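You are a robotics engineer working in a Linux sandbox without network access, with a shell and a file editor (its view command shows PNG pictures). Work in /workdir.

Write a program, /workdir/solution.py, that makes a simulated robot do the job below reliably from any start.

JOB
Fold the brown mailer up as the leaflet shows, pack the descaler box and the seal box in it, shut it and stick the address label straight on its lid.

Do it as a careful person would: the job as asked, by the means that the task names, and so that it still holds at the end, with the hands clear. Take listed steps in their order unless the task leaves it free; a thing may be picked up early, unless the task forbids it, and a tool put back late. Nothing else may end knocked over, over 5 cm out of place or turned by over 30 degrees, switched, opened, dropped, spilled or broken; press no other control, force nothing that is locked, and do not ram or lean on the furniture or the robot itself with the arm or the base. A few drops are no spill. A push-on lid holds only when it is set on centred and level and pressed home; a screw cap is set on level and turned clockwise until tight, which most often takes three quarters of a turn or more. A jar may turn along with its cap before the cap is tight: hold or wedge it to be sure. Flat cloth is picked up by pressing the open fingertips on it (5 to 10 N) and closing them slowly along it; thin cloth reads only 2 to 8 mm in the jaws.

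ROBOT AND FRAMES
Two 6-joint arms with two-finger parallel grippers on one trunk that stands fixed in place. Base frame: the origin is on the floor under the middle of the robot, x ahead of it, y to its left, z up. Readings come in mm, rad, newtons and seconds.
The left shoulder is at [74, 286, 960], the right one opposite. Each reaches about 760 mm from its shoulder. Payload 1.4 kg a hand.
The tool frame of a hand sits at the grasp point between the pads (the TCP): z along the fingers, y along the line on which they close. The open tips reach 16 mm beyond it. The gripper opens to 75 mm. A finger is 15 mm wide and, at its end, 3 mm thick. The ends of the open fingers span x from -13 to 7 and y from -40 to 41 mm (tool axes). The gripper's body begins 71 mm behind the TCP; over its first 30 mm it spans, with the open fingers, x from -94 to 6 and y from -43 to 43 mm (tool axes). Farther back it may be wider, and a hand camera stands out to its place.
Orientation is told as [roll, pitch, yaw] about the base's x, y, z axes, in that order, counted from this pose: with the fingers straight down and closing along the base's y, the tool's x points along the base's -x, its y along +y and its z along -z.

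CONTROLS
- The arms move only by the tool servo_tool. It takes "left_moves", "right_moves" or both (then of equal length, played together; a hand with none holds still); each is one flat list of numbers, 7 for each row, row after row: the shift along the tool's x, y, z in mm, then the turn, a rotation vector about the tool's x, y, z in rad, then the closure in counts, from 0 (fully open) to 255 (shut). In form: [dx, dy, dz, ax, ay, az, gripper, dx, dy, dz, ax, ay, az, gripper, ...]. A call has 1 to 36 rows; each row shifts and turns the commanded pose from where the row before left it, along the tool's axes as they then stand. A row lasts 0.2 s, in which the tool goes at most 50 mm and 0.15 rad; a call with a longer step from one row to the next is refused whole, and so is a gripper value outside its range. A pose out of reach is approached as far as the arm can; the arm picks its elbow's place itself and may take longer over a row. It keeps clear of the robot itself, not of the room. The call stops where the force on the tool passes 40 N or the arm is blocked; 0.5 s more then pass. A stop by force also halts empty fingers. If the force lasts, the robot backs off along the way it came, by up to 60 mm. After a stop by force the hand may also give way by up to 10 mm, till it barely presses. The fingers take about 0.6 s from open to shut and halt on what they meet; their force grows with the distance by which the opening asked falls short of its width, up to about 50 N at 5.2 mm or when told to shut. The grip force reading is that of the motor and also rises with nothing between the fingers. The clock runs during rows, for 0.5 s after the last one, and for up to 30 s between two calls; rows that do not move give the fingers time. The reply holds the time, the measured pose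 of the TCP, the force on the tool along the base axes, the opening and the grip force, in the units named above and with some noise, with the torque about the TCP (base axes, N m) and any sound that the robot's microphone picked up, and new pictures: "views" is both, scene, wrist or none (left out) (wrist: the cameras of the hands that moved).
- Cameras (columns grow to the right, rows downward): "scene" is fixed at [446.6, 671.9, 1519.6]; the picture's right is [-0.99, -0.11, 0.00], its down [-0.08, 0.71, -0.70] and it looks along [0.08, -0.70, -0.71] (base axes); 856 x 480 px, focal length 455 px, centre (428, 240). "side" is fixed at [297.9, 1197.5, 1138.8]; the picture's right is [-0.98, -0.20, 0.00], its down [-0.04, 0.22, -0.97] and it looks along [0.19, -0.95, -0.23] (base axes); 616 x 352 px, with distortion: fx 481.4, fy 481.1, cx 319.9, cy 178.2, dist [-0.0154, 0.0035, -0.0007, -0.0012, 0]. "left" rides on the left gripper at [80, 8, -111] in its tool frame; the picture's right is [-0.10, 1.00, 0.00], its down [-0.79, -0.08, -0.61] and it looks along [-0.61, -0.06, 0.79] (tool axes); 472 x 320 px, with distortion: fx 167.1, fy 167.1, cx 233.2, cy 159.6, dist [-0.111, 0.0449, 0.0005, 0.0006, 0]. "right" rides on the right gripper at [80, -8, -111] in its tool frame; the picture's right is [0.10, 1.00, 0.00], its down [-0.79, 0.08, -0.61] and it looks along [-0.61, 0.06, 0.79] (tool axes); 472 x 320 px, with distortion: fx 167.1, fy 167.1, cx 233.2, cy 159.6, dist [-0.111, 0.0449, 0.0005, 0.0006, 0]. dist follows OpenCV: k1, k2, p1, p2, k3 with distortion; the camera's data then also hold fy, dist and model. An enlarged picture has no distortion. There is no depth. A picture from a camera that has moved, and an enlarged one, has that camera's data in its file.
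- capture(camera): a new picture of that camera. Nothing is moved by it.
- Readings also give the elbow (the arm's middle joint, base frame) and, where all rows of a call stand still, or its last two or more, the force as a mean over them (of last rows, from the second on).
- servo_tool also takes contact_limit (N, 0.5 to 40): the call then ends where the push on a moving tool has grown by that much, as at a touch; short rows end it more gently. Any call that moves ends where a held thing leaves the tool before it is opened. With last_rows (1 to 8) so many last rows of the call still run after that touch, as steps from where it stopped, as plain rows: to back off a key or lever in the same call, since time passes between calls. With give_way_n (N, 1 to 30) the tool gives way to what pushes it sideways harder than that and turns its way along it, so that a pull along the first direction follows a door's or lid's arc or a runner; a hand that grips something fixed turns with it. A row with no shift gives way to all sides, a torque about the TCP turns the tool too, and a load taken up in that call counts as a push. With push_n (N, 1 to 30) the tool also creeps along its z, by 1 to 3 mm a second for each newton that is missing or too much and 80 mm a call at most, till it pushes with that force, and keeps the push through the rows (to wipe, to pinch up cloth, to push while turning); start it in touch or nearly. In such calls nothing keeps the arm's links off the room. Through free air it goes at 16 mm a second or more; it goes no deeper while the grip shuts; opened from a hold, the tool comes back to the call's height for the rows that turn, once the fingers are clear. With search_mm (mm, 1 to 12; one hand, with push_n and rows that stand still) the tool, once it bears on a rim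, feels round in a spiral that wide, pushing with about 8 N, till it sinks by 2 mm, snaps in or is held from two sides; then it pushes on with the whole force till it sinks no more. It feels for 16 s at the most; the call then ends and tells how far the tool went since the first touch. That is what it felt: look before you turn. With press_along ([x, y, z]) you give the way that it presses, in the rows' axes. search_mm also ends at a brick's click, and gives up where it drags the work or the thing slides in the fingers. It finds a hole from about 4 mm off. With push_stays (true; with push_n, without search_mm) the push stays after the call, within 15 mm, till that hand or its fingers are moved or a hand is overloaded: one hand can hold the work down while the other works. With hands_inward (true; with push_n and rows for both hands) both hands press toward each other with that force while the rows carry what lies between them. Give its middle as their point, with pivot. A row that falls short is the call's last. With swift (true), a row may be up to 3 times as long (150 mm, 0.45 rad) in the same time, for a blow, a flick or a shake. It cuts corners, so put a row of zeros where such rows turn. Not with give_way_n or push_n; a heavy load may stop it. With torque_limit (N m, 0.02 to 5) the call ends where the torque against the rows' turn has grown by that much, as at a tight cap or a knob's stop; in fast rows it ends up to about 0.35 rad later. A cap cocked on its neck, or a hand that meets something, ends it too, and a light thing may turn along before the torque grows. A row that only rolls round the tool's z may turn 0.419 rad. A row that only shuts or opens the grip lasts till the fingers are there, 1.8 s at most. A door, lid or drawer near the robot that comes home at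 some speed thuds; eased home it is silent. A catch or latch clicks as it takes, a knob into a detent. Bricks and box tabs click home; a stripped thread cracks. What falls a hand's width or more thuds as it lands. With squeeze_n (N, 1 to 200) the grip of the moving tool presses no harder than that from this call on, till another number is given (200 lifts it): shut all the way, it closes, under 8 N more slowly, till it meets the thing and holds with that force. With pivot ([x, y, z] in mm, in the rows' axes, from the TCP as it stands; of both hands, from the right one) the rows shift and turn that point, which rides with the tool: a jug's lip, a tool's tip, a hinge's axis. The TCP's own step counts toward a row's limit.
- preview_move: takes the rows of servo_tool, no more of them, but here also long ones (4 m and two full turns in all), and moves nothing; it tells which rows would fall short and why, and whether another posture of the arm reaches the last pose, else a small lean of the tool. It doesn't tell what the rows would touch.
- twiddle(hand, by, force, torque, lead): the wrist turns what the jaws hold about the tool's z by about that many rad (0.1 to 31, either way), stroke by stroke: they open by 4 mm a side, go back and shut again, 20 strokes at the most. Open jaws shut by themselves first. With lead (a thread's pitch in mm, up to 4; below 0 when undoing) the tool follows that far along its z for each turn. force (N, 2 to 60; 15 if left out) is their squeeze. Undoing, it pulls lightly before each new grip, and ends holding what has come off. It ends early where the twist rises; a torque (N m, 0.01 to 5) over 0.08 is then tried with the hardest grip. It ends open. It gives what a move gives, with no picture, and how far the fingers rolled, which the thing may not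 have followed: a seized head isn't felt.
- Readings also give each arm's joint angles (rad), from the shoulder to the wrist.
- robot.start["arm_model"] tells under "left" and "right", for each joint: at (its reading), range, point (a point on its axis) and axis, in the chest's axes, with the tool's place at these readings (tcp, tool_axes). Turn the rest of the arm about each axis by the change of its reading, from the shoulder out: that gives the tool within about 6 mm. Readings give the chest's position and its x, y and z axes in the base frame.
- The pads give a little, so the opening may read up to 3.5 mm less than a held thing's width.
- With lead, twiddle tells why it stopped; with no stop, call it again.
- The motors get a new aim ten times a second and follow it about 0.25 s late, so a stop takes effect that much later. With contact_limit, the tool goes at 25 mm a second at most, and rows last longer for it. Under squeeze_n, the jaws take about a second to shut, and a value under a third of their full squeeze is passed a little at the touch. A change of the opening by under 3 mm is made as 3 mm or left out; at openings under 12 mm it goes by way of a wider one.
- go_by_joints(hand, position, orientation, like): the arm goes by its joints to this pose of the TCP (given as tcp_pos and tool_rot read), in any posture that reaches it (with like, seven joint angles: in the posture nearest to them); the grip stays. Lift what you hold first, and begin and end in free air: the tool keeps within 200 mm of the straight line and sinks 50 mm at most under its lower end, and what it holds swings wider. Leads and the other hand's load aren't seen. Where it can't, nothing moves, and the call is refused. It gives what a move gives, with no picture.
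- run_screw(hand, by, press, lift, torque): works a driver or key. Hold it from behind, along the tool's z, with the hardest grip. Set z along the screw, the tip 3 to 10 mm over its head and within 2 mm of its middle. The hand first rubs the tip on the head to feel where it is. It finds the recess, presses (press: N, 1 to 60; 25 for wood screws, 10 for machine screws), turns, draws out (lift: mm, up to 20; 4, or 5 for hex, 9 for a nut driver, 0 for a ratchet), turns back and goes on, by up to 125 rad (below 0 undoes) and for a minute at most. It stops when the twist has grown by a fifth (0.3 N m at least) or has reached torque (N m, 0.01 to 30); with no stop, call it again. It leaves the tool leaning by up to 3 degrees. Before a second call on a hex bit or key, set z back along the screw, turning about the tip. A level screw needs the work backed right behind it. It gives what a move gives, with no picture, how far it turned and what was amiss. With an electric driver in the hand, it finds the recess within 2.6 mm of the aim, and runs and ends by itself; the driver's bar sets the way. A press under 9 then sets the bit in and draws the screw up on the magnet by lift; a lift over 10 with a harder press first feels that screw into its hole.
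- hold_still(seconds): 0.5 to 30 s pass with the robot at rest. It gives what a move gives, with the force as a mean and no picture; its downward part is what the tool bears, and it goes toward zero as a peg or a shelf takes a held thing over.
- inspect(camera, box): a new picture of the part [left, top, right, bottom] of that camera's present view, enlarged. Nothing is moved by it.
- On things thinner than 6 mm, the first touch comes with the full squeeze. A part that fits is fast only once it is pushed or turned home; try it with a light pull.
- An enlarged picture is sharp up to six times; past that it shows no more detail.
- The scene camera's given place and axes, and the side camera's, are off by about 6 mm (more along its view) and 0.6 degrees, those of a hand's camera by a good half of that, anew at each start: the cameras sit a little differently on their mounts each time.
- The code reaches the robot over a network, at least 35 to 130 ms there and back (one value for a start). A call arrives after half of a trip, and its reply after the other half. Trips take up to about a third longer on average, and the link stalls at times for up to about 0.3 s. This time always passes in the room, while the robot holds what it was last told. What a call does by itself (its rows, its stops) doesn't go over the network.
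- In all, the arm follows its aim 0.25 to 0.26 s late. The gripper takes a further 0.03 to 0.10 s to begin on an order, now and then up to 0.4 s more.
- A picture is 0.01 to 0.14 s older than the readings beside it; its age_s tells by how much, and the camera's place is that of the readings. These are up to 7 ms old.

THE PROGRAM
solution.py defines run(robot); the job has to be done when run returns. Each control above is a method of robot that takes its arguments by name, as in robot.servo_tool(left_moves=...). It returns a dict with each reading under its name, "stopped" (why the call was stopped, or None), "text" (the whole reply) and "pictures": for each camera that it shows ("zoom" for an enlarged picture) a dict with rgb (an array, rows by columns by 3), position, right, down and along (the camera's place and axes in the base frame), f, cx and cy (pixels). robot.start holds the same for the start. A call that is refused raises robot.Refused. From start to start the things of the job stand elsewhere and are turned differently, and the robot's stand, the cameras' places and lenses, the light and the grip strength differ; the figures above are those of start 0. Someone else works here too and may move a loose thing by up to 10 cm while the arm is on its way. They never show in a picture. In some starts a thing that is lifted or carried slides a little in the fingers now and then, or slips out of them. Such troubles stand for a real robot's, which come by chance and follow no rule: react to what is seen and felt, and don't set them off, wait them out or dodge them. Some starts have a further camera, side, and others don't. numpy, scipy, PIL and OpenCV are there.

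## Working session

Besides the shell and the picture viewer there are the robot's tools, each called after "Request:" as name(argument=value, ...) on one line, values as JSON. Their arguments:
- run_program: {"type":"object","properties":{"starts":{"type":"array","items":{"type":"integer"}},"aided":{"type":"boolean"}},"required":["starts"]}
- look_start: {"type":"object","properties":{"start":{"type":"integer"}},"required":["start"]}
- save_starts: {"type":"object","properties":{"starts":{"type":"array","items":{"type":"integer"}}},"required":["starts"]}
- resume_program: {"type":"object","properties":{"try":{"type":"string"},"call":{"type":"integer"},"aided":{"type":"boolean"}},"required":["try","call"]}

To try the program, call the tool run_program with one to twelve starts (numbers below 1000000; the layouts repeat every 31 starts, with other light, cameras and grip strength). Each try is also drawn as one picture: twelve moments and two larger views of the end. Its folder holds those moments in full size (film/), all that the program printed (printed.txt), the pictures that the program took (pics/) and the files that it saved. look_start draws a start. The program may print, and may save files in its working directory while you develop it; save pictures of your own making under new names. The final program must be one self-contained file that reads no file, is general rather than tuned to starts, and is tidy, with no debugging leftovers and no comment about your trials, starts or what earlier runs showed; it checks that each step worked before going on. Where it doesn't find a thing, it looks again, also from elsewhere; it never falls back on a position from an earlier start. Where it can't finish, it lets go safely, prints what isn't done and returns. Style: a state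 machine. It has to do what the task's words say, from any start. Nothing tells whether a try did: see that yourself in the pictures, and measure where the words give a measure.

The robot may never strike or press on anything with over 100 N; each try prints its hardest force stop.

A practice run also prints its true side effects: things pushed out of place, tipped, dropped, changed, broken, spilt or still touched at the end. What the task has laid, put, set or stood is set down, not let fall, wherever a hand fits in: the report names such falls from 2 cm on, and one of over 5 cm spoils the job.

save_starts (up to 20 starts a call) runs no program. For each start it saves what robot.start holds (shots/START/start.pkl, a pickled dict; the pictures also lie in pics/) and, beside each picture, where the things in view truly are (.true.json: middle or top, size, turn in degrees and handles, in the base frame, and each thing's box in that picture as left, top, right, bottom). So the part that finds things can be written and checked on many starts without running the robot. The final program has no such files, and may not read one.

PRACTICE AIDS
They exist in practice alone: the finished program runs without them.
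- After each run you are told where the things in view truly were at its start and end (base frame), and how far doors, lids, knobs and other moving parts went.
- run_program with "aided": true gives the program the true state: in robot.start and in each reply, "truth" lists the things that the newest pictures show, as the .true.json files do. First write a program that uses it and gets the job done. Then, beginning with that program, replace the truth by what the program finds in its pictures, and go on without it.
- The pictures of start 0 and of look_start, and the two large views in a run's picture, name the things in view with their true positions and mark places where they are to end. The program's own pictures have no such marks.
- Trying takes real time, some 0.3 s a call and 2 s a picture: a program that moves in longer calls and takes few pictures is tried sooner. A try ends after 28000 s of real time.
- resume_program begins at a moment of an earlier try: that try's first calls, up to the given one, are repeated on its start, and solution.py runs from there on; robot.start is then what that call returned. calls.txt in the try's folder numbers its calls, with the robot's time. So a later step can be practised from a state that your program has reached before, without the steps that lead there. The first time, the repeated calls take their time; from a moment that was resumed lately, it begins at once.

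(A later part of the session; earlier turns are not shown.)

```bash
cd /workdir && cat src/mailer.py src/skills.py src/job.py src/dev.py solution.py
```

```text
from geometry import *

# ---------------------------------------------------------------- the mailer
# Its own axes: u to its right, v toward its lid, from the middle of its floor.

CARD = 3.0
WALL = 63.0
HALF_DEPTH, HALF_WIDTH, EAR_HINGE, WING_HINGE = 61.5, 98.3, 94.8, 87.0
LID_HINGE, FLAP_HINGE, FLAP_EDGE, SIDE_EDGE = 124.4, 244.6, 303.0, 230.3
SIGN = {"left": -1, "right": 1}


def symmetric(half):
    return half + [(-u, v) for u, v in half[::-1]]


def panel_table():
    """name: (parent, a point of the hinge, the way in which the panel lies from it, corners)"""
    ear = [(EAR_HINGE, 64.5), (149, 64.5), (153, 68.5), (153, 106), (129, 120), (EAR_HINGE, 122)]
    wing = [(WING_HINGE, 128), (100, 131), (115, 140), (130, 158), (142, 178), (142, 220), (WING_HINGE, 238)]
    panels = {
        "floor": (None, (0, 0), Y, symmetric([(HALF_WIDTH, -HALF_DEPTH), (HALF_WIDTH, HALF_DEPTH)])),
        "front": ("floor", (0, -HALF_DEPTH), -Y, symmetric([(95, -LID_HINGE), (95, -HALF_DEPTH)])),
        "back": ("floor", (0, HALF_DEPTH), Y, symmetric([(95, HALF_DEPTH), (95, LID_HINGE)])),
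        "lid": ("back", (0, LID_HINGE), Y, symmetric([(88, LID_HINGE), (88, FLAP_HINGE)])),
        "flap": ("lid", (0, FLAP_HINGE), Y, symmetric([(83, FLAP_HINGE), (83, 283), (77, 297), (63, FLAP_EDGE)])),
    }
    for side, s in SIGN.items():
        for name, parent, hinge, corners in (
                ("front ear", "front", EAR_HINGE, [(u, -v) for u, v in ear[::-1]]),
                ("back ear", "back", EAR_HINGE, ear),
                ("wing", "lid", WING_HINGE, wing),
                ("outer", "floor", HALF_WIDTH, [(HALF_WIDTH, -63), (161.4, -63), (161.4, 63), (HALF_WIDTH, 63)]),
                ("rim", f"{side} outer", 161.4, [(161.4, -59), (168.2, -59), (168.2, 59), (161.4, 59)]),
                ("inner", f"{side} rim", 168.2, [(168.2, -59), (230, -56), (230, 56), (168.2, 59)])):
            panels[f"{side} {name}"] = parent, (s * hinge, 0), s * X, [(s * u, v) for u, v in corners[::s]]
    return panels


PANELS = panel_table()


def crease_length(panel):
    _, _, outward, corners = PANELS[panel]
    return np.ptp(np.array(corners) @ np.cross(outward, Z)[:2])


def panel_poses(angles):
    """For each panel the turn and shift that take its points from the flat blank to the folded mailer."""
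    poses = {}
    for name, (parent, hinge, outward, _) in PANELS.items():
        turn, shift = poses.get(parent, (np.eye(3), np.zeros(3)))
        fold, pivot = about(np.cross(outward, Z), angles.get(name, 0.0)), vec(*hinge, CARD / 2)
        poses[name] = turn @ fold, shift + turn @ (pivot - fold @ pivot)
    return poses


def blank_outline(step=3.0):
    """Points on the flat blank's upper edge, and the way along the edge (card on the left) at each."""
    lines = [[(11, -124.4), (95, -124.4)], [(95, -122), (129, -120), (153, -106), (153, -68.5)],
             [(168.2, -59), (230, -56), (230, -48)], [(230, -17), (230, 17)], [(230, 48), (230, 56), (168.2, 59)],
             [(153, 68.5), (153, 106), (129, 120), (105, 121.4)], [(115, 140), (130, 158), (142, 178), (142, 220), (90, 237)],
             [(83, 247), (83, 283), (77, 297), (63, 303), (0, 303)]]
    points, ways = [], []
    for line in lines + [[(-u, v) for u, v in line[::-1]] for line in lines]:
        for a, b in zip(line, line[1:]):
            a, b = vec(*a, CARD), vec(*b, CARD)
            count = max(1, int(np.linalg.norm(b - a) / step))
            points += [a + (b - a) * (i + 0.5) / count for i in range(count)]
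            ways += [unit(b - a)] * count
    return np.array(points), np.array(ways)
from seeing import *

# ---------------------------------------------------------------- what both hands know how to do

CREASE_MOMENT = 0.9  # N mm for each mm of a crease's length
U, V = X, Y
OTHER = {"left": "right", "right": "left"}
DETOURS = sorted((vec(aside, -lift, fold, lift - fold, 0, 0) for aside in (0, 0.3, 0.6) for lift in (0, 0.15, 0.3, 0.5, 0.75)
                  for fold in (0, 0.35, -0.3)), key=np.linalg.norm)


def leaning(along_u, along_v, flat_side):
    """Axes of a hand whose fingers point down and by so many degrees along u and v."""
    return tool_axes(vec(np.tan(np.radians(along_u)), np.tan(np.radians(along_v)), -1), flat_side)


def touching(point, axes, direction, gap=0.0, force=0.0, finger=None):
    """The goal in which the foremost part of the fingertips, or of the one on that side, meets a point and pushes."""
    sides = (-1, 1) if finger is None else (np.sign(axes[:, 1] @ finger),)
    corners = np.array([(x, s * (gap / 2 + y), TIP[2]) for x in (-7, 7) for s in sides for y in (0, 3)])
    lead = corners @ axes.T @ direction
    weights = np.exp(lead - lead.max())
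    return Goal(point, axes, gap, weights @ corners / weights.sum(), force * direction)


class Skills:
    def __init__(self, robot):
        self.hands = Hands(robot)
        self.eyes = Eyes(self.hands)
        self.mailer = None
        self.parking = {side: min((vec(-SIGN[side] * heading, 0.0, 1.65, 1.35, np.pi / 2, 0) for heading in (0.8, 1.2, 1.6, 2.0)),
                                  key=lambda joints: self.eyes.share_hidden(arm_spheres(side, joints, OPEN))) for side in SIGN}

    def clearance(self, side, joints, gap, things):
        """The least distance of an arm from the robot, the table, the things on the board and the spheres given."""
        spheres = arm_spheres(side, joints, gap)
        beside_board = np.hypot(np.maximum(spheres[:, 1] - 30, 0), np.maximum(spheres[:, 2] - TABLE - 90, 0))
        return min(gap_to_trunk(spheres), gap_between(spheres, things),
                   (np.minimum(spheres[:, 2] - TABLE, beside_board) - spheres[:, 3]).min())

    def swing(self, side, goal):
        """Takes a hand through free air, by way of the joints, with the least detour that keeps it clear."""
        arm, other = self.hands[side], self.hands[OTHER[side]]
        things = arm_spheres(other.side, other.joints + other.errors[:6], other.gap)
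        if self.mailer:
            things = np.vstack([things, self.mailer.spheres()])
        start, end, share = arm.joints_for(arm.goal), arm.joints_for(goal), np.linspace(0, 1, 13)[:, None]
        gap, best = max(arm.gap, goal.gap), (-np.inf, None)
        for detour in DETOURS:
            path = start + (end - start) * share + np.sin(np.pi * share) * detour * [-SIGN[side], 1, 1, 1, 1, 1]
            path[1:-1] = np.clip(path[1:-1], JOINT_LOW + 0.08, JOINT_HIGH - 0.08)
            gaps = np.array([self.clearance(side, joints + arm.errors[:6], gap, things) for joints in path])
            spare = (gaps - np.minimum(20, np.minimum(gaps[0] + 60 * share, gaps[-1] + 60 * (1 - share))[:, 0] - 3)).min()
            best = max(best, (spare, path), key=lambda pair: pair[0])
            if spare >= 0:
                break
        arm.trim = np.zeros(6)
        count = 2 if abs(end - start).max() < 0.9 else 1
        self.hands.move(speed=240, turn=42, **{side: [arm.goal_at(joints, gap=goal.gap) for joints in best[1][count:-1:count]] + [goal]})

    def park(self, *sides):
        for side in sides:
            self.swing(side, self.hands[side].goal_at(self.parking[side], gap=OPEN))

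    def look(self, doubts=(), drift=8.0):
        views = [self.eyes.scene_view(self.mailer.place(0, 30, 0), 300)] + [self.eyes.hand_view(side) for side in SIGN if abs(self.hands[side].joints - self.parking[side]).max() > 0.2]
        self.mailer, share, sure = fit_mailer(views, self.mailer, dict(doubts), drift)
        return views, share, sure

    def pin(self, side, point, axes, force=14.0, gap=0.0, above=90.0):
        """Presses the fingertips down on a point."""
        hands, goal = self.hands, touching(point, axes, -Z, gap, force)
        free = goal.but(force=(0, 0, 0))
        self.swing(side, free.shifted(above * unit(Z - axes[:, 2])))
        hands.move(speed=100, **{side: free.shifted(6 * Z)})
        hands.settle(side, within=2)
        hands.move(speed=50, **{side: goal})

    def drag(self, side, target):
        """Draws the mailer along with the hand that pins it."""
        arm, place = self.hands[side], self.mailer.place
        pinned = arm.goal.shifted(target - place.origin)
        self.hands.move(speed=80, **{side: [arm.goal.but(force=-6 * Z), pinned.but(force=2.6 * unit(target - place.origin) - 6 * Z)]})
        self.hands.settle(side, pressed=[Z], within=2)
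        self.hands.move(**{side: pinned})
        self.mailer.place = Frame(*target[:2], place.yaw)

    def lift_off(self, side, way=None):
        """Takes the strain off an arm, sideways first, and draws the hand back."""
        arm = self.hands[side]
        free = Goal(*arm.pose(), arm.goal.gap, np.zeros(3)).held_at(arm.goal.at)
        way = 90 * unit(Z - free.axes[:, 2]) if way is None else way
        arm.trim = np.zeros(6)
        self.hands.move(speed=100, **{side: [free.but(force=Z * min(0, arm.goal.force[2]))] * 2 + [free, free.shifted(way)]})

    def scoop(self, side, panel, edge, axes, degrees, push, gap=OPEN, follow=1.0, curl=0.0):
        """Lifts a panel off the table: the pad of one open finger presses against its edge and rises with it."""
        hands, place = self.hands, self.mailer.place
        _, hinge, outward, _ = PANELS[panel]
        hinge = place(*(vec(*edge) - outward[:2] * ((vec(*edge) - hinge) @ outward[:2])), CARD / 2)
        outward = place.axes @ outward
        lowest = touching(hinge, axes, -Z, gap).at
        at = vec(lowest[0], np.sign(axes[:, 1] @ outward) * gap / 2, TIP[2])
        goal = Goal(place(*edge, max(0, (axes @ (at - lowest))[2])), axes, gap, at)
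        beside = goal.shifted(7 * outward)
        self.swing(side, beside.shifted(60 * unit(Z - axes[:, 2])))
        hands.move(speed=100, **{side: beside.shifted(8 * Z)})
        hands.settle(side, within=1.5)
        hands.move(speed=40, **{side: [beside.but(force=-3 * Z), goal.but(force=-3 * Z - push * outward)]})
        self.show("on edge", side)
        lift, crease = CREASE_MOMENT * crease_length(panel) / np.linalg.norm(goal.point - hinge), np.cross(outward, Z)
        path = []
        for angle in np.linspace(0, degrees, 7)[1:]:
            turn = about(crease, angle)
            point = hinge + turn @ (goal.point - hinge) * (1 - curl * (angle / degrees) ** 2)
            force = turn @ ((1 + lift * min(1, angle / 15)) * Z - push * outward)
            path.append(goal.but(point=point, axes=about(crease, follow * angle) @ axes, force=force))
        hands.move(speed=200, turn=42, **{side: path})
        self.show("scooped", side)
        eased = hands[side].goal.but(force=(0, 0, 0))
        hands.move(speed=60, **{side: [eased, eased.shifted(turn @ (25 * outward + 10 * Z))]})

    def pushing(self, panel, spot, axes, angle, gap=0.0, off=0.0, finger=None):
        """The goal in which the fingertips hold a panel at an angle by a spot on its underside, or stand off from it."""
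        _, hinge, outward, _ = PANELS[panel]
        turn, shift = Mailer(self.mailer.place, {**self.mailer.angles, panel: angle}).poses()[panel]
        force = 0.0 if off else CREASE_MOMENT * crease_length(panel) / ((vec(*spot) - hinge) @ outward[:2])
        return touching(turn @ vec(*spot, -off) + shift, axes, turn[:, 2], gap, force, finger)

    def calibration_goals(self, side, count):
        """Postures, as unlike each other as can be, from which the hand's camera sees the blank."""
        arm, place, choices = self.hands[side], self.mailer.place, []
        dice = np.random.default_rng(0)
        while len(choices) < 150:
            point = place(dice.uniform(-170, 130), dice.uniform(-170, 200), dice.uniform(45, 130))
            axes = rotation(vec(dice.uniform(-0.9, 0.9), dice.uniform(-0.8, 0.3), 0)) @ about(Z, dice.uniform(-150, 150)) @ tool_axes(-Z, -X)
            goal = Goal(point, axes, OPEN)
            eye, look = goal.position + axes @ CAMERA_PLACE[side], axes @ CAMERA_AXES[side][:, 2]
            if look[2] > -0.55 or np.linalg.norm(eye + look * (TABLE - eye[2]) / look[2] - place(0, 50, 0)) > 150:
                continue
            joints = arm.joints_for(goal)
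            spheres = arm_spheres(side, joints, OPEN)
            floor = TABLE + np.where(spheres[:, 1] < 90, 115, 35)
            if joint_room(joints) > 0.15 and gap_to_trunk(spheres) > 30 and (spheres[:, 2] - spheres[:, 3] > floor).all():
                choices.append((joints, goal))
        weight = vec(2, 1.5, 1, 1, 1.3, 0.5)
        chosen = [min(choices, key=lambda choice: abs(choice[0][4] - np.pi / 2) + abs(choice[0][5]) - 2 * joint_room(choice[0]))]
        while len(chosen) < count:
            chosen.append(max(choices, key=lambda choice: min(np.linalg.norm((choice[0] - c[0]) * weight) for c in chosen)))
        return [chosen[0][1]] + [goal for _, goal in sorted(chosen[1:], key=lambda choice: choice[0][5])]

    def calibrate(self):
        hands, eyes = self.hands, self.eyes
        scene = eyes.scene_view(self.mailer.place(0, 70, 0), 330)
        in_scene, score = find_blank(scene.camera)
        place, sightings, mounts = in_scene, [], {}
        self.mailer = Mailer(place)
        for side in SIGN:
            arm, shots = hands[side], []
            goals = self.calibration_goals(side, 11)
            for goal in goals:
                self.swing(side, goal)
                hands.wait()
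                camera = eyes.picture(side)
                shots.append((camera, joints_of_picture(arm, camera)))
            self.park(side)
            brightest = shots[0][0].placed(np.zeros(3), np.eye(3))
            brightest.image = np.percentile([camera.image for camera, _ in shots], 75, axis=0)
            mounts[side] = fit_mount(side, brightest)
            if mounts[side] is None:
                raise Trouble(f"the {side} hand's fingers were not seen")
            hidden = hand_mask(in_hand(brightest, side, mounts[side]), OPEN)
            for camera, joints in shots:
                pivot = arm.pose_at(joints, arm.errors)[0]
                found = locate_camera(true_camera(arm, camera, joints, arm.errors), place, hidden, pivot)
                if found:
                    seen = found[0].placed(place.local(found[0].position), place.axes.T @ found[0].axes)
                    sightings.append((side, joints, place.local(pivot), seen, found[1]))
                    place, misses = fit_arms(hands, sightings, mounts, place)
            if sum(sighting[0] == side for sighting in sightings) < 7 or np.median(misses) > 2.5:
                raise Trouble(f"the {side} arm could not be measured against the blank")
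        self.misses = misses
        pivot = in_scene.origin
        rough = np.r_[place.origin - pivot, 0, 0, np.radians(place.yaw - in_scene.yaw)]
        points, ways = blank_outline()
        moved = scene.camera.moved(rough, pivot)
        fit = fit_camera(moved, scene.warmth, place(points), ways @ place.axes.T, place.origin,
                         vec(3, 3, 10, 0.012, 0.012, 0.005), (6, 4, 3, 2), scene.hidden)
        true, given = moved.moved(fit[0], place.origin), eyes.scene
        eyes.scene_error = np.r_[true.position - given.position, rotation_vector(true.axes @ scene.camera.axes.T @ rotation(eyes.scene_error[0][3:]))], given.position
        self.mailer = Mailer(place)
from skills import *

# ---------------------------------------------------------------- the job

TURNING_SPOT = vec(395, 280, TABLE)
WALL_SPOT = Frame(410, 235, 10)


class Job(Skills):
    def find_blank(self):
        self.park("left", "right")
        place, score = find_blank(self.eyes.scene_view().camera)
        if score < 0.45:
            raise Trouble("the flat mailer was not found")
        self.mailer = Mailer(place)

    def slide_blank(self, target):
        self.pin("left", self.mailer.place(0, 0, CARD), tool_axes(-Z, -X), force=6)
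        self.drag("left", target)
        self.lift_off("left")

    def turn_blank(self, yaw, spot, way):
        """The right hand pins the middle of the floor and the left one pushes a spot of the blank's edge round it."""
        hands, place = self.hands, self.mailer.place
        outward = unit((place.origin - SHOULDER["right"]) * [1, 1, 0])
        self.pin("right", place(0, 0, CARD), tool_axes(1.1 * outward - Z, np.cross(outward, Z)), force=6)

        def on_edge(frame, off=0.0, force=0.0):
            point, push = frame(spot - off * way), frame.axes @ way
            away = (point - SHOULDER["left"]) * [1, 1, 0]
            axes = tool_axes(unit(away) * np.clip((np.linalg.norm(away) - 380) / 350, 0, 1) - Z, -away)
            goal = touching(point, axes, -Z, force=3)
            return goal.shifted(-push * (push @ axes @ (touching(point, axes, push).at - goal.at)), force=goal.force + force * push)

        self.pin("left", on_edge(place, 10).point, on_edge(place, 10).axes, force=3)
        frames = [Frame(*place.origin[:2], angle) for angle in np.linspace(place.yaw, yaw, 2 + int(abs(yaw - place.yaw) / 8))]
        hands.move(speed=80, left=[on_edge(frame, force=3) for frame in frames])
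        hands.settle("left", pressed=[Z], within=3)
        self.show("turned", "left", "right")
        self.lift_off("left")
        self.lift_off("right")
        self.mailer.place = frames[-1]

    def overfold(self, side, panel, spot, lean, stages):
        """Pushes a wall over by a fingertip, through stages of an angle and a force, and lets it spring back."""
        def pushing(angle, **more):
            return self.pushing(panel, spot, self.mailer.place.axes @ lean(angle), angle, **more)

        for angle, force in stages:
            goal = pushing(angle)
            self.hands.track(side, [goal.but(force=force * unit(goal.force))])
            self.show(f"push {angle}", side)
        self.hands.move(speed=80, **{side: [pushing(angle, off=2) for angle in (stages[-1][0] - 10, 115, 90, 65)]})

    def raise_back_wall(self):
        hands, place = self.hands, self.mailer.place
        self.swing("left", Goal(place(0, FLAP_EDGE, 90), place.axes @ leaning(0, -5, -U), OPEN))
        self.pin("right", place(0, 2, CARD), place.axes @ leaning(36, 28, -U), force=11)
        hands.move(right=hands["right"].goal.but(force=place.axes @ vec(0, 1.5, -11)))
        self.scoop("left", "back", (0, FLAP_EDGE), place.axes @ leaning(0, -5, -U), 44, 4.5, curl=0.04)
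        self.mailer.angles.update(lid=12)
        self.look({"flap": 10, "lid": 15, "back": 5})
        place = self.mailer.place

        def wedge(radius, degrees, askew, lean, force=(0, 0, 0)):
            along, up = polar(degrees)
            return Goal(place(0, HALF_DEPTH + radius * along, radius * up), place.axes @ about(Z, askew) @ leaning(0, -lean, -U), force=place.axes @ force)

        hands.move(left=[wedge(280, 30, 20, 20), wedge(265, 6, 25, 42), wedge(255, 2, 25, 45), wedge(205, 3, 22, 50),
                         wedge(185, 20, 18, 52), wedge(165, 48, 10, 55)])
        hands.move(speed=100, left=[wedge(110, 38, 5, 58), wedge(82, 12, 0, 58)])
        hands.settle("left", within=2)
        hands.move(speed=60, left=[wedge(70, 3, 0, 58, (0, 0, -1)), wedge(50, 3, 0, 58, (0, -2, -1))])
        self.overfold("left", "back", (0, 113), lambda angle: leaning(0, -np.interp(angle, (110, 150), (58, 46)), -U),
                      ((20, 4), (45, 4), (75, 4), (100, 6), (120, 9), (135, 13), (145, 18), (150, 21)))
        self.lift_off("left", place.axes @ vec(0, 75, 0))
        self.lift_off("right")
        self.mailer.angles.update(back=78, lid=-18)
        self.look({"back": 15, "lid": 25, "flap": 15, "left back ear": 15, "right back ear": 15})
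"""experiment helpers: a spying robot, checkpoints for resume, dry runs"""
import pickle,glob,os,sys,traceback,json
from job import *
np.set_printoptions(precision=1,suppress=True,linewidth=200)
SHORT={'front wall':'F','back wall':'B','right front ear':'rfe','left front ear':'lfe','right back ear':'rbe','left back ear':'lbe','right outer wall':'RO','left outer wall':'LO','right wall top':'RT','left wall top':'LT','right inner wall':'RI','left inner wall':'LI','lid':'LID','tuck flap':'TF','right lid wing':'rw','left lid wing':'lw'}
KNOWN={'stopped','text','time_s','pictures','truth','chest position','chest axes'}
class Spy:
    def __init__(s,robot): s.robot=robot;s.start=dict(robot.start);s.start['pictures']={'scene':pickle.load(open('/workdir/shots/0/start.pkl','rb'))['pictures']['scene'],**robot.start.get('pictures',{})};s.n=0;s.truth=robot.start.get('truth');s.Refused=robot.Refused;s.last=robot.start;s.log=[];s.known={}
    def __getattr__(s,name):
        def call(**k):
            r=getattr(s.robot,name)(**k);s.n+=1
            if r.get('truth'): s.truth=r['truth'];s.known.update(s.things())
            if 'left_tcp_pos' in r:
                s.last=r;extra={k:v for k,v in r.items() if k not in KNOWN and not k.startswith(('left_','right_')) and 'joints allow' not in k}
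                if extra: print('   #%d extra'%s.n,extra)
            s.log.append((s.n,name,s.angles(),r.get('time_s')))
            return r
        return call
    def things(s):
        t=s.truth;t=t['things'] if isinstance(t,dict) else t
        return {x['name']:x for x in t or []}
    def angles(s):
        now=s.things();th={**s.known,**now};m=th.get('brown mailer',{})
        return '%s y%d%s '%(','.join(str(int(v)) for v in m.get('centre',[])),m.get('yaw',0),' t%d'%m['tilt'] if m.get('tilt') else '')+' '.join('%s%s%d'%(SHORT.get(n[13:],n[13:]),'=' if n in now else '?',t['now']) for n,t in sorted(th.items()) if 'now' in t and abs(t['now'])>=1)
class Dev(Job):
    dry=False
    def __init__(s,robot):
        s.spy=Spy(robot);Job.__init__(s,s.spy)
    def show(s,tag,*sides):
        o='#%d %s'%(s.spy.n,tag);f=lambda v:','.join('%.0f'%x for x in v)
        for h in sides:
            a=s.hands[h];M=s.mailer.place.axes if s.mailer else np.eye(3);o+=' |%s e%s F%s'%(h[0],f(-a.miss()[:3]@M),f(a.push()@M))+(' g%.1f'%a.gap if abs(a.gap-a.goal.gap)>1.5 else '')
        print(o,'|',s.spy.angles())
    def seen(s,tag=''):
        m=s.mailer;print('   seen',tag,m.place.origin[:2],'%.1f'%m.place.yaw,' '.join('%s=%.0f'%(''.join(w[0] for w in n.split()) if ' ' in n else n,a) for n,a in m.angles.items() if abs(a)>=1))
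    def look(s,*a,tag='',**k):
        if s.dry: return
        views,share,sure=Job.look(s,*a,**k);s.seen(tag+' q%.2f'%share+''.join(' ~%.0f'%v for v in sure.values()));s.overlay(views,'v');return views,share,sure
    def checkpoint(s,name):
        if s.dry: return
        st={k:v for k,v in vars(s).items() if k not in('spy','hands','eyes')}
        pickle.dump((s.spy.n,st,s.hands.arms,{k:v for k,v in vars(s.eyes).items() if k not in('hands','robot')}),open('cp_%s.pkl'%name,'wb'));print('checkpoint',name,'call',s.spy.n)
    def restore(s,run,name):
        s.spy.n,st,s.hands.arms,ey=pickle.load(open(glob.glob('/workdir/runs/%s*/cp_%s.pkl'%(run,name))[0],'rb'));st.pop('dry',0);st.pop('touching',0);vars(s).update(st);vars(s.eyes).update(ey)
        if s.dry: s.spy.robot.set(s.hands.arms)
    def snap(s,cam='scene',centre=None,half=220):
        if s.dry: return
        if cam in SIGN: return s.eyes.picture(cam)
        c=s.eyes.scene if cam=='scene' else s.cams.get(cam) or Camera(pickle.load(open('/workdir/shots/0/start.pkl','rb'))['pictures']['side'])
        P=s.mailer.place(0,0,50) if centre is None else centre;x,y=c.project(P);h=half/((P-c.position)@c.axes[:,2])*c.focal[0];H,W=c.image.shape[:2]
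        s.spy.inspect(camera=cam,box=[int(max(0,x-h*1.3)),int(max(0,y-h)),int(min(W,x+h*1.3)),int(min(H,y+h))])
    def overlay(s,views,name):
        for i,v in enumerate(views):
            im=np.ascontiguousarray(np.uint8(v.camera.image[...,::-1]));k=2 if im.shape[1]<500 else 1;im=cv2.resize(im,None,fx=k,fy=k)
            for p in v.camera.project(s.mailer.edges()[0][::2]): cv2.circle(im,tuple(int(x) for x in np.clip((p+.5)*k,-9,5000)),0,(0,0,255),-1)
            cv2.imwrite('ov_%04d_%s%d.png'%(s.spy.n,name,i),im)
def experiment(f):
    def run(robot):
        d=Dev(robot);d.dry=getattr(robot,'dry',False) is True
        d.cams={k:Camera(v) for k,v in robot.start.get('pictures',{}).items() if k in('scene','side')}
        try: f(d)
        except Trouble as e:
            print('TROUBLE',e,[l.strip()[-60:] for l in traceback.format_exc().split('\n') if 'File' in l][1:-2])
            d.show('trouble','left','right');d.snap()
        finally:
            if not d.dry: pickle.dump(d.spy.log,open('log.pkl','wb'))
    return run
import sys; sys.path.insert(0,'/workdir/src')
from dev import *
@experiment
def run(d):
    d.restore('024_start0','A');H=d.hands
    d.touching=('flap','lid','back','right wing')
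    d.raise_back_wall();d.checkpoint('B');d.touching=()
    m=d.mailer;P=m.place;A=P.axes;T,_=m.poses()['flap']
    g=Goal(m.point('flap',0,268),T@tool_axes(vec(.5,-1,0),-X),50,at=(0,0,0))
    d.swing('left',g.shifted(75*T[:,1]));H.settle('left',within=2);d.touching=('flap','lid');H.move(left=g);H.move(left=g.but(gap=0),dwell=4,options=dict(squeeze_n=25));d.show('gripped','left');d.snap('side')
    shift=vec(0,295-P.origin[1],0);g=g.but(gap=0);g2=g.turned(P(-120,0,0),about(A[:,1],-10)).shifted(shift+6*Z)
    d.mailer.place=P=P.moved(*shift[:2],0);d.touching=tuple(PANELS)
    H.move(speed=80,left=[g.shifted(10*Z),g2]);H.settle('left',within=3);d.show('lifted','left');d.snap('side');d.snap()
    ax=A@leaning(10,52,-U);low=lambda v:touching(P(-24,v,1),ax,-Z)
    d.swing('right',low(-145).shifted(70*Z));H.move(right=low(-142).shifted(2*Z));H.settle('right',within=2);d.show('entry','right')
    H.move(speed=60,right=low(-102).but(force=A@vec(0,1,-1)));d.show('under','right')
    H.move(speed=60,left=g.shifted(shift));H.move(left=g.shifted(shift,gap=50),dwell=3);H.move(left=g.shifted(shift+70*T[:,1],gap=50));d.show('down','left','right');d.touching=('front',)
    d.pin('left',P(25,18,CARD),A@leaning(0,0,-U),force=18,above=150);d.show('pinned','left','right')
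    d.overfold('right','front',(-24,-113),lambda a:leaning(np.interp(a,(40,120),(12,32)),np.interp(a,(80,130),(54,45)),-U),((25,4),(50,4),(80,4),(110,5),(130,6),(140,10),(146,14)))
    d.lift_off('right',A@vec(-20,-30,90));d.lift_off('left',120*Z);d.show('free')
    d.mailer.angles.update(front=78);d.look({'front':15,'back':10,'lid':10,'left front ear':15,'right front ear':15},15)
    d.checkpoint('F')
```

```bash
cd /workdir && cat src/cameras.py src/seeing.py
```

```text
from arms import *
from mailer import *

# ---------------------------------------------------------------- cameras


class Camera:
    """A picture and the place from which it was taken."""

    def __init__(self, picture):
        self.image = picture["rgb"].astype(np.float32)
        self.position = vec(*picture["position"])
        u, _, vt = np.linalg.svd(np.array([picture["right"], picture["down"], picture["along"]], float).T)
        self.axes = u @ vt
        self.focal = vec(picture["f"], picture.get("fy", picture["f"]))
        self.centre = vec(picture["cx"], picture["cy"]) - 0.5
        self.lens = np.zeros(5) if picture.get("dist") is None else vec(*picture["dist"])

    def placed(self, position, axes):
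        other = object.__new__(Camera)
        vars(other).update(vars(self), position=position, axes=axes)
        return other

    def moved(self, change, pivot):
        turn = rotation(change[3:])
        return self.placed(pivot + turn @ (self.position - pivot) + change[:3], turn @ self.axes)

    def project(self, points):
        local = (points - self.position) @ self.axes
        depth = np.maximum(local[..., 2], 1e-3)
        x, y = local[..., 0] / depth, local[..., 1] / depth
        k1, k2, p1, p2, _ = self.lens
        r = np.minimum(x * x + y * y, 9)
        k = 1 + k1 * r + k2 * r * r
        return np.stack([x * k + 2 * p1 * x * y + p2 * (r + 2 * x * x),
                         y * k + p1 * (r + 2 * y * y) + 2 * p2 * x * y], -1) * self.focal + self.centre

    def shows(self, pixels, border=3):
        return ((pixels > border) & (pixels < vec(*self.image.shape[1::-1]) - 1 - border)).all(-1)

    def normals(self, points, ways):
        """Pixels of edge points, and the picture's direction to the right of the way along the edge."""
        pixels = self.project(points)
        normals = (self.project(points + 0.1 * ways) - pixels)[:, ::-1] * [-1, 1]
        return pixels, normals / (np.linalg.norm(normals, axis=1, keepdims=True) + 1e-9)

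    def warmth(self):
        return self.image[..., 0] - self.image[..., 2]

    def card(self):
        """How much each pixel looks like brown card: about 1 on card, 0 on the table and on dark things."""
        red, green, blue = cv2.GaussianBlur(self.image, (0, 0), 1).transpose(2, 0, 1)
        tint = (red - blue) / (red + green + blue + 30)
        browns = tint[(tint > 0.1) & (tint < 0.25)]
        level = np.percentile(browns, 70) if browns.size > 300 else 0.16
        return np.clip((tint - level + 0.1) / 0.05, 0, 1)

    def dark(self, grow=3):
        value = cv2.GaussianBlur(self.image.max(2), (0, 0), 1)
        return cv2.dilate(np.uint8(value < 0.42 * np.percentile(value, 85)), np.ones((2 * grow + 1,) * 2)) > 0


def sample(image, pixels):
    return map_coordinates(image, [pixels[..., 1], pixels[..., 0]], order=1, mode="nearest")


def find_edges(image, pixels, normals, reach):
    """Along each normal, the place where the image falls most steeply, and how steeply."""
    steps = np.arange(-reach - 2, reach + 2.01, 0.5)
    line = pixels[:, None] + steps[:, None] * normals[:, None]
    beside = (normals[:, ::-1] * [1, -1])[:, None]
    fall = -2 * gaussian_filter1d(sum(sample(image, line + k * beside) for k in (-1, 0, 1)) / 3, 1.6, axis=1, order=1)
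    best, rows = 4 + np.argmax(fall[:, 4:-4], 1), np.arange(len(pixels))
    a, b, c = (fall[rows, best + k] for k in (-1, 0, 1))
    offsets = steps[best] + 0.5 * np.clip(0.5 * (a - c) / np.minimum(a - 2 * b + c, -1e-6), -1, 1)
    return pixels + offsets[:, None] * normals, b


def fit_camera(camera, image, points, ways, pivot, spread, reaches, hidden):
    """The change of the camera's pose that lays known edges on those in the image, its covariance, and the share found."""
    change = np.zeros(6)
    for reach in reaches:
        pixels, normals = camera.moved(change, pivot).normals(points, ways)
        seen = camera.shows(pixels) & (sample(hidden, pixels) == 0)
        if seen.sum() < 40:
            return None
        edges, fall = find_edges(image, pixels[seen], normals[seen], reach)
        clear = fall > 0.3 * np.percentile(fall, 75)
        used, edges, normals = points[seen][clear], edges[clear], normals[seen][clear]

        def misfit(x):
            return np.r_[((camera.moved(x, pivot).project(used) - edges) * normals).sum(1), 0.3 * x / spread]

        fit = least_squares(misfit, change, loss="cauchy", f_scale=max(0.3, reach / 6), x_scale=spread)
        change = fit.x
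    return change, 0.25 * np.linalg.inv(fit.jac.T @ fit.jac), (abs(fit.fun[:-6]) < 0.6).sum() / seen.sum()


def on_table(camera, image, left, far, size, step, height=TABLE):
    """The image as seen from above: rows run toward the robot from x = far, columns to its right from y = left."""
    rows, columns = np.mgrid[:size[0], :size[1]]
    pixels = camera.project(np.stack([far - rows * step, left - columns * step, np.full(size, height)], -1)).astype(np.float32)
    return cv2.remap(image, pixels[..., 0], pixels[..., 1], cv2.INTER_LINEAR)


def find_blank(camera):
    """Where the flat blank lies, and how well its shape matches (about 1 at best)."""
    step, left, far, half = 5.0, 1050.0, 1150.0, 66
    card = on_table(camera, camera.card(), left, far, (280, 340), step)
    best = (-1, None)
    for yaw in range(-180, 180, 3):
        shape = np.zeros((2 * half + 1,) * 2, np.float32)
        for *_, corners in PANELS.values():
            flat = np.array(corners) @ about(Z, yaw)[:2, :2].T
            cv2.fillPoly(shape, [np.int32(np.round(half - flat[:, ::-1] / step))], 1)
        ring = cv2.dilate(shape, np.ones((9, 9))) - shape
        _, score, _, (column, row) = cv2.minMaxLoc(cv2.matchTemplate(card, shape / shape.sum() - ring / ring.sum(), cv2.TM_CCORR))
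        if score > best[0]:
            best = score, Frame(far - (row + half) * step, left - (column + half) * step, yaw)
    score, place = best
    points, ways = blank_outline()
    for reach in (5, 3, 2):
        pixels, normals = camera.normals(place(points), ways @ place.axes.T)
        edges, fall = find_edges(camera.warmth(), pixels, normals, reach)
        clear = camera.shows(pixels) & (fall > 0.3 * np.percentile(fall, 75))
        place = place.moved(*least_squares(lambda x: ((camera.project(place.moved(*x)(points)) - edges) * normals).sum(1)[clear],
                                           np.zeros(3), loss="soft_l1").x)
    return place, score


# ---------------------------------------------------------------- calibration against the flat blank

CAMERA_PLACE = {"left": vec(80.3, 7.8, -111.6), "right": vec(80.3, -7.8, -110.5)}
CAMERA_AXES = {side: np.array([[0.0973 * s, 0.9953, 0], [-0.7871, 0.0769 * s, -0.6121], [-0.6092, 0.0596 * s, 0.7908]]).T
               for side, s in SIGN.items()}
FINGER_INSIDE = [(3, 37.5, 14.5), (-4, 37.5, 15.1), (-13, 37.5, 7.1), (-22, 37.5, -5.2), (-33, 37.5, -23.2), (-44, 37.5, -39.6)]
FINGER_OUTSIDE = [(7, 54.0, -38), (7, 48.4, -25), (7, 43.4, -12), (7, 41.9, -3), (7, 40.5, 5), (7, 38.8, 13)]
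ERROR_SPREAD = vec(0.025, 0.015, 0.015, 0.04, 0.04, 0.04, 10, 2, 3, 0.008, 0.008, 0.6, 0.6, 0.8, 0.004, 0.004, 0.004)


def in_hand(camera, side, mount):
    """A hand's camera in the axes of its tool."""
    return camera.placed(CAMERA_PLACE[side], CAMERA_AXES[side]).moved(mount, TIP)


def joints_of_picture(arm, camera):
    axes = camera.axes @ CAMERA_AXES[arm.side].T
    return arm.bent(arm_joints(arm.side, camera.position - axes @ CAMERA_PLACE[arm.side], axes))


def true_camera(arm, camera, joints, errors):
    position, axes = arm.pose_at(joints, errors)
    local = in_hand(camera, arm.side, errors[11:])
    return camera.placed(position + axes @ local.position, axes @ local.axes)


def hand_mask(camera, gap):
    """The pixels that a hand hides from its own camera, which is given in the tool's axes."""
    mask = np.zeros(camera.image.shape[:2], np.uint8)
    parts = [[(x, y, z) for x in (-94, 8) for y in (-46, 46) for z in (-101, -62)],
             [(x, y, z) for x in (-72, -14) for y in (-30, 30) for z in (-135, -100)]]
    for s in (-1, 1):
        parts.append([(x, s * (gap / 2 + y), z) for x, z, thick in ((7, 16, 3), (-7, 16, 3), (7, -55, 27), (-60, -40, 20), (7, -75, 27))
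                      for y in (0, thick)])
    for part in parts:
        cv2.fillConvexPoly(mask, cv2.convexHull(np.int32(camera.project(np.array(part, float)).round())), 1)
    return cv2.dilate(mask, np.ones((7, 7)))


def fit_mount(side, camera):
    """How the camera sits on its hand, from the outline of the open fingers."""
    points, ways = [], []
    for line in map(np.array, (FINGER_INSIDE, FINGER_OUTSIDE)):
        for outline in (line[::-1], line * [1, -1, 1]):
            for a, b in zip(outline, outline[1:]):
                points += [a + (b - a) * t for t in (0.125, 0.375, 0.625, 0.875)]
                ways += [unit(b - a)] * 4
    fit = fit_camera(in_hand(camera, side, np.zeros(6)), -camera.image.mean(2), np.array(points), -np.array(ways), TIP,
                     vec(3, 3, 4, 0.006, 0.006, 0.006), (9, 6, 4, 2, 2), np.zeros(camera.image.shape[:2], np.uint8))
    return fit[0] if fit and fit[2] > 0.7 else None


def locate_camera(camera, place, hidden, pivot):
    """Where a hand's camera truly is, from the flat blank in its picture: that pose and its covariance."""
    points, ways = blank_outline()
    points, ways = place(points), ways @ place.axes.T
    card, hidden = cv2.GaussianBlur(camera.card(), (0, 0), 2), np.uint8(hidden | camera.dark())
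    best = (-np.inf, None)
    for pan in np.radians(np.arange(-9, 9.1, 1.5)):
        for tilt in np.radians(np.arange(-9, 9.1, 1.5)):
            trial = camera.placed(camera.position, camera.axes @ rotation([tilt, pan, 0]))
            pixels, normals = trial.normals(points, ways)
            seen = camera.shows(pixels) & (sample(hidden, pixels) == 0)
            score = (sample(card, pixels - 5 * normals) - sample(card, pixels + 5 * normals))[seen].sum()
            best = max(best, (score, trial), key=lambda pair: pair[0])
    fit = fit_camera(best[1], camera.warmth(), points, ways, pivot, vec(10, 10, 10, 0.05, 0.05, 0.05), (12, 8, 5, 3, 2), hidden)
    return (best[1].moved(fit[0], pivot), fit[1]) if fit and fit[2] > 0.6 else None


def fit_arms(hands, sightings, mounts, place):
    """Sets the arms' errors so that they explain the sightings, each a camera's pose in the blank's axes.
    Returns where the blank then lies, and what remains unexplained of each sighting in mm."""
    slack = np.diag(vec(0.5, 0.5, 0.5, 0.002, 0.002, 0.002) ** 2)
    weights = [np.linalg.inv(np.linalg.cholesky(covariance + slack)) for *_, covariance in sightings]
    expected = np.concatenate([np.r_[np.zeros(11), mounts[side]] for side in mounts] + [np.zeros(3)])
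    spread = np.r_[np.tile(ERROR_SPREAD, len(mounts)), 100, 100, 10]

    def misses(x):
        errors, blank = dict(zip(mounts, x[:-3].reshape(-1, 17))), place.moved(*x[-3:])
        for side, joints, pivot, seen, _ in sightings:
            model = true_camera(hands[side], seen, joints, errors[side])
            turn = blank.axes.T @ model.axes @ seen.axes.T
            shift = blank.local(model.position) + turn @ (pivot - seen.position) - pivot
            yield np.r_[blank.axes @ shift, blank.axes @ rotation_vector(turn)]

    start = np.concatenate([np.r_[hands[side].errors[:11], mounts[side]] for side in mounts] + [np.zeros(3)])
    x = least_squares(lambda x: np.concatenate([w @ miss for w, miss in zip(weights, misses(x))] + [(x - expected) / spread]),
                      start, x_scale=spread, loss="soft_l1", f_scale=2.5, ftol=1e-4).x
    for side, errors in zip(mounts, x[:-3].reshape(-1, 17)):
        hands[side].errors = errors
    return place.moved(*x[-3:]), np.array([np.linalg.norm(miss[:3]) for miss in misses(x)])
from cameras import *

# ---------------------------------------------------------------- seeing the folded mailer


def panel_edges(step=4.0):
    """For each panel, points round the edge of both its faces, and the way along the edge at each."""
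    edges = {}
    for name, (*_, corners) in PANELS.items():
        points, ways = [], []
        for a, b in zip(corners, corners[1:] + corners[:1]):
            a, b = vec(*a, 0), vec(*b, 0)
            count = max(1, int(np.linalg.norm(b - a) / step))
            points += [a + (b - a) * (i + 0.5) / count for i in range(count)]
            ways += [unit(b - a)] * count
        edges[name] = np.vstack([points, points + CARD * Z]), np.vstack([ways, ways])
    return edges


def panel_rings():
    """Each panel's outline, with enough points on it to bend in a wide lens."""
    return {name: np.array([vec(*a, CARD / 2) + vec(*np.subtract(b, a), 0) * t
                            for a, b in zip(corners, corners[1:] + corners[:1]) for t in (0, 0.25, 0.5, 0.75)])
            for name, (*_, corners) in PANELS.items()}


def panel_grids(step=14.0):
    """Points spread over each panel."""
    grid = np.mgrid[-240:240:step, -130:310:step].reshape(2, -1).T
    return {name: np.vstack([RINGS[name]] + [vec(*p, CARD / 2) for p in grid if cv2.pointPolygonTest(np.float32(corners), p, False) > 0])
            for name, (*_, corners) in PANELS.items()}


EDGES, RINGS = panel_edges(), panel_rings()
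GRIDS = panel_grids()


class Mailer:
    """Where the mailer lies and how far each of its creases is folded, in degrees."""

    def __init__(self, place, angles=()):
        self.place, self.angles = place, {**dict.fromkeys(PANELS, 0.0), **dict(angles)}

    def changed(self, change, names):
        return Mailer(self.place.moved(*change[:3]), {**self.angles, **{n: self.angles[n] + d for n, d in zip(names, change[3:])}})

    def poses(self):
        return {name: (self.place.axes @ turn, self.place(shift)) for name, (turn, shift) in panel_poses(self.angles).items()}

    def point(self, panel, u, v, w=CARD / 2):
        turn, shift = self.poses()[panel]
        return turn @ vec(u, v, w) + shift

    def edges(self):
        poses = self.poses()
        return (np.vstack([EDGES[name][0] @ turn.T + shift for name, (turn, shift) in poses.items()]),
                np.vstack([EDGES[name][1] @ turn.T for name, (turn, _) in poses.items()]))

    def spheres(self):
        points = np.vstack([GRIDS[name] @ turn.T + shift for name, (turn, shift) in self.poses().items()])
        return np.c_[points, np.full(len(points), 3.0)]

    def silhouette(self, camera, scale=1.0, faces=(0,)):
        mask = np.zeros([int(n * scale) for n in camera.image.shape[:2]], np.uint8)
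        for name, (turn, shift) in self.poses().items():
            for w in faces:
                pixels = (camera.project((RINGS[name] + w * Z) @ turn.T + shift) + 0.5) * scale - 0.5
                cv2.fillPoly(mask, [np.int32(np.clip(pixels, -4000, 4000) * 16)], 1, shift=4)
        return mask


class View:
    """A camera in its true place, and which of its pixels the robot hides."""

    def __init__(self, camera, hidden):
        self.camera, self.hidden, self.warmth = camera, np.uint8(hidden), camera.warmth()
        self.scale = 200 / camera.image.shape[1]
        size = [int(n * self.scale) for n in camera.image.shape[1::-1]]
        self.votes = cv2.resize((camera.card() - 0.5) * (hidden == 0), size, interpolation=cv2.INTER_AREA)

    def agreement(self, mailer):
        return float((self.votes * mailer.silhouette(self.camera, self.scale)).sum())


def search_mailer(views, mailer, doubts, drift):
    """Moves the mailer and its doubtful creases, step by smaller step, till its silhouette covers the card best."""
    names = list(doubts)
    spread = vec(drift, drift, drift / 2.5, *doubts.values())
    change = np.zeros(len(spread))

    def merit(x):
        return sum(view.agreement(mailer.changed(x, names)) for view in views) - 2 * ((x / spread) ** 2).sum()

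    best = merit(change)
    for size in (1, 0.5, 0.25, 0.25, 0.12):
        for k in range(len(spread)):
            for trial in [change + np.eye(len(spread))[k] * spread[k] * size * t for t in (-2, -1, -0.5, 0.5, 1, 2)]:
                score = merit(trial)
                if score > best:
                    best, change = score, trial
    return change, spread


def fit_mailer(views, mailer, doubts, drift=8.0):
    """The mailer as the views show it, the share of its outline found, and how sure each doubtful crease now is."""
    names = list(doubts)
    change, spread = search_mailer(views, mailer, doubts, drift)
    for reach in (6, 4, 3, 2):
        guess, found, expected = mailer.changed(change, names), [], 0
        points, ways = guess.edges()
        for view in views:
            cover = guess.silhouette(view.camera, 2.0, (-CARD / 2, CARD / 2))
            pixels, normals = view.camera.normals(points, ways)
            normals *= np.where(sample(cover, 2 * (pixels + 3 * normals) + 0.5) > 0, -1, 1)[:, None]
            covered = [sample(cover, 2 * (pixels + k * normals) + 0.5) > 0 for k in (-3, 0.9, 2, 4)]
            seen = covered[0] & ~np.any(covered[1:], 0) & view.camera.shows(pixels) & (sample(view.hidden, pixels) == 0)
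            if seen.sum() > 10:
                edges, fall = find_edges(view.warmth, pixels[seen], normals[seen], reach)
                clear = fall > 0.2 * np.percentile(fall, 75)
                found.append((view.camera, np.flatnonzero(seen)[clear], edges[clear], normals[seen][clear]))
                expected += seen.sum()
        if not found:
            return mailer, 0.0, doubts

        def misfit(x):
            points = mailer.changed(x, names).edges()[0]
            return np.concatenate([((camera.project(points[used]) - edges) * normals).sum(1)
                                   for camera, used, edges, normals in found] + [x / spread])

        fit = least_squares(misfit, change, loss="cauchy", f_scale=max(0.7, reach / 4), x_scale=spread, ftol=1e-4)
        change = fit.x
    sure = 2 * np.sqrt(np.diag(np.linalg.pinv(fit.jac.T @ fit.jac)))[3:]
    return mailer.changed(change, names), (abs(fit.fun[:-len(spread)]) < 1.5).sum() / expected, dict(zip(names, sure))


class Eyes:
    """Takes pictures and puts their cameras in their true places."""

    def __init__(self, hands):
        self.hands, self.robot = hands, hands.robot
        self.scene = Camera(self.robot.start["pictures"]["scene"])
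        self.scene_error = np.zeros(6), self.scene.position

    def picture(self, name):
        return Camera(self.robot.capture(camera=name)["pictures"][name])

    def share_hidden(self, spheres):
        """How much of the table the spheres hide from the scene camera."""
        rays = np.mgrid[220:700:30, -400:500:30, TABLE:TABLE + 1].reshape(3, -1).T - self.scene.position
        rays /= np.linalg.norm(rays, axis=1, keepdims=True)
        centres = spheres[:, :3] - self.scene.position
        return ((centres**2).sum(1) - (rays @ centres.T) ** 2 < (spheres[:, 3] + 15) ** 2).any(1).mean()

    def robot_mask(self, camera, sides):
        mask = np.zeros(camera.image.shape[:2], np.uint8)
        for arm in (self.hands[side] for side in sides):
            for sphere in arm_spheres(arm.side, arm.joints + arm.errors[:6], arm.gap):
                centre = sphere[:3] + arm.errors[6:9]
                depth = (centre - camera.position) @ camera.axes[:, 2]
                if depth > 1.5 * sphere[3]:
                    radius = (sphere[3] + 5) / depth * camera.focal[0] + 2
                    cv2.circle(mask, [int(v) for v in camera.project(centre)], int(radius), 1, -1)
        return mask

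    def hand_view(self, side):
        arm, camera = self.hands[side], self.picture(side)
        true = true_camera(arm, camera, joints_of_picture(arm, camera), arm.errors)
        hidden = hand_mask(in_hand(camera, side, arm.errors[11:]), arm.gap) | self.robot_mask(true, set(SIGN) - {side})
        return View(true, hidden | camera.dark(2))

    def scene_view(self, centre=None, half=300.0):
        if centre is None:
            camera = self.picture("scene")
        else:
            given = self.scene.moved(*self.scene_error)
            pixels = given.project(centre + half * np.array([X, -X, Y, -Y, 0.8 * Z]))
            size = vec(*self.scene.image.shape[1::-1])
            box = np.r_[np.clip(pixels.min(0), 0, size - 40), np.clip(pixels.max(0), 40, size)]
            camera = Camera(self.robot.inspect(camera="scene", box=[int(v) for v in box])["pictures"]["zoom"])
        camera = camera.moved(*self.scene_error)
        return View(camera, self.robot_mask(camera, SIGN) | camera.dark(2))
```

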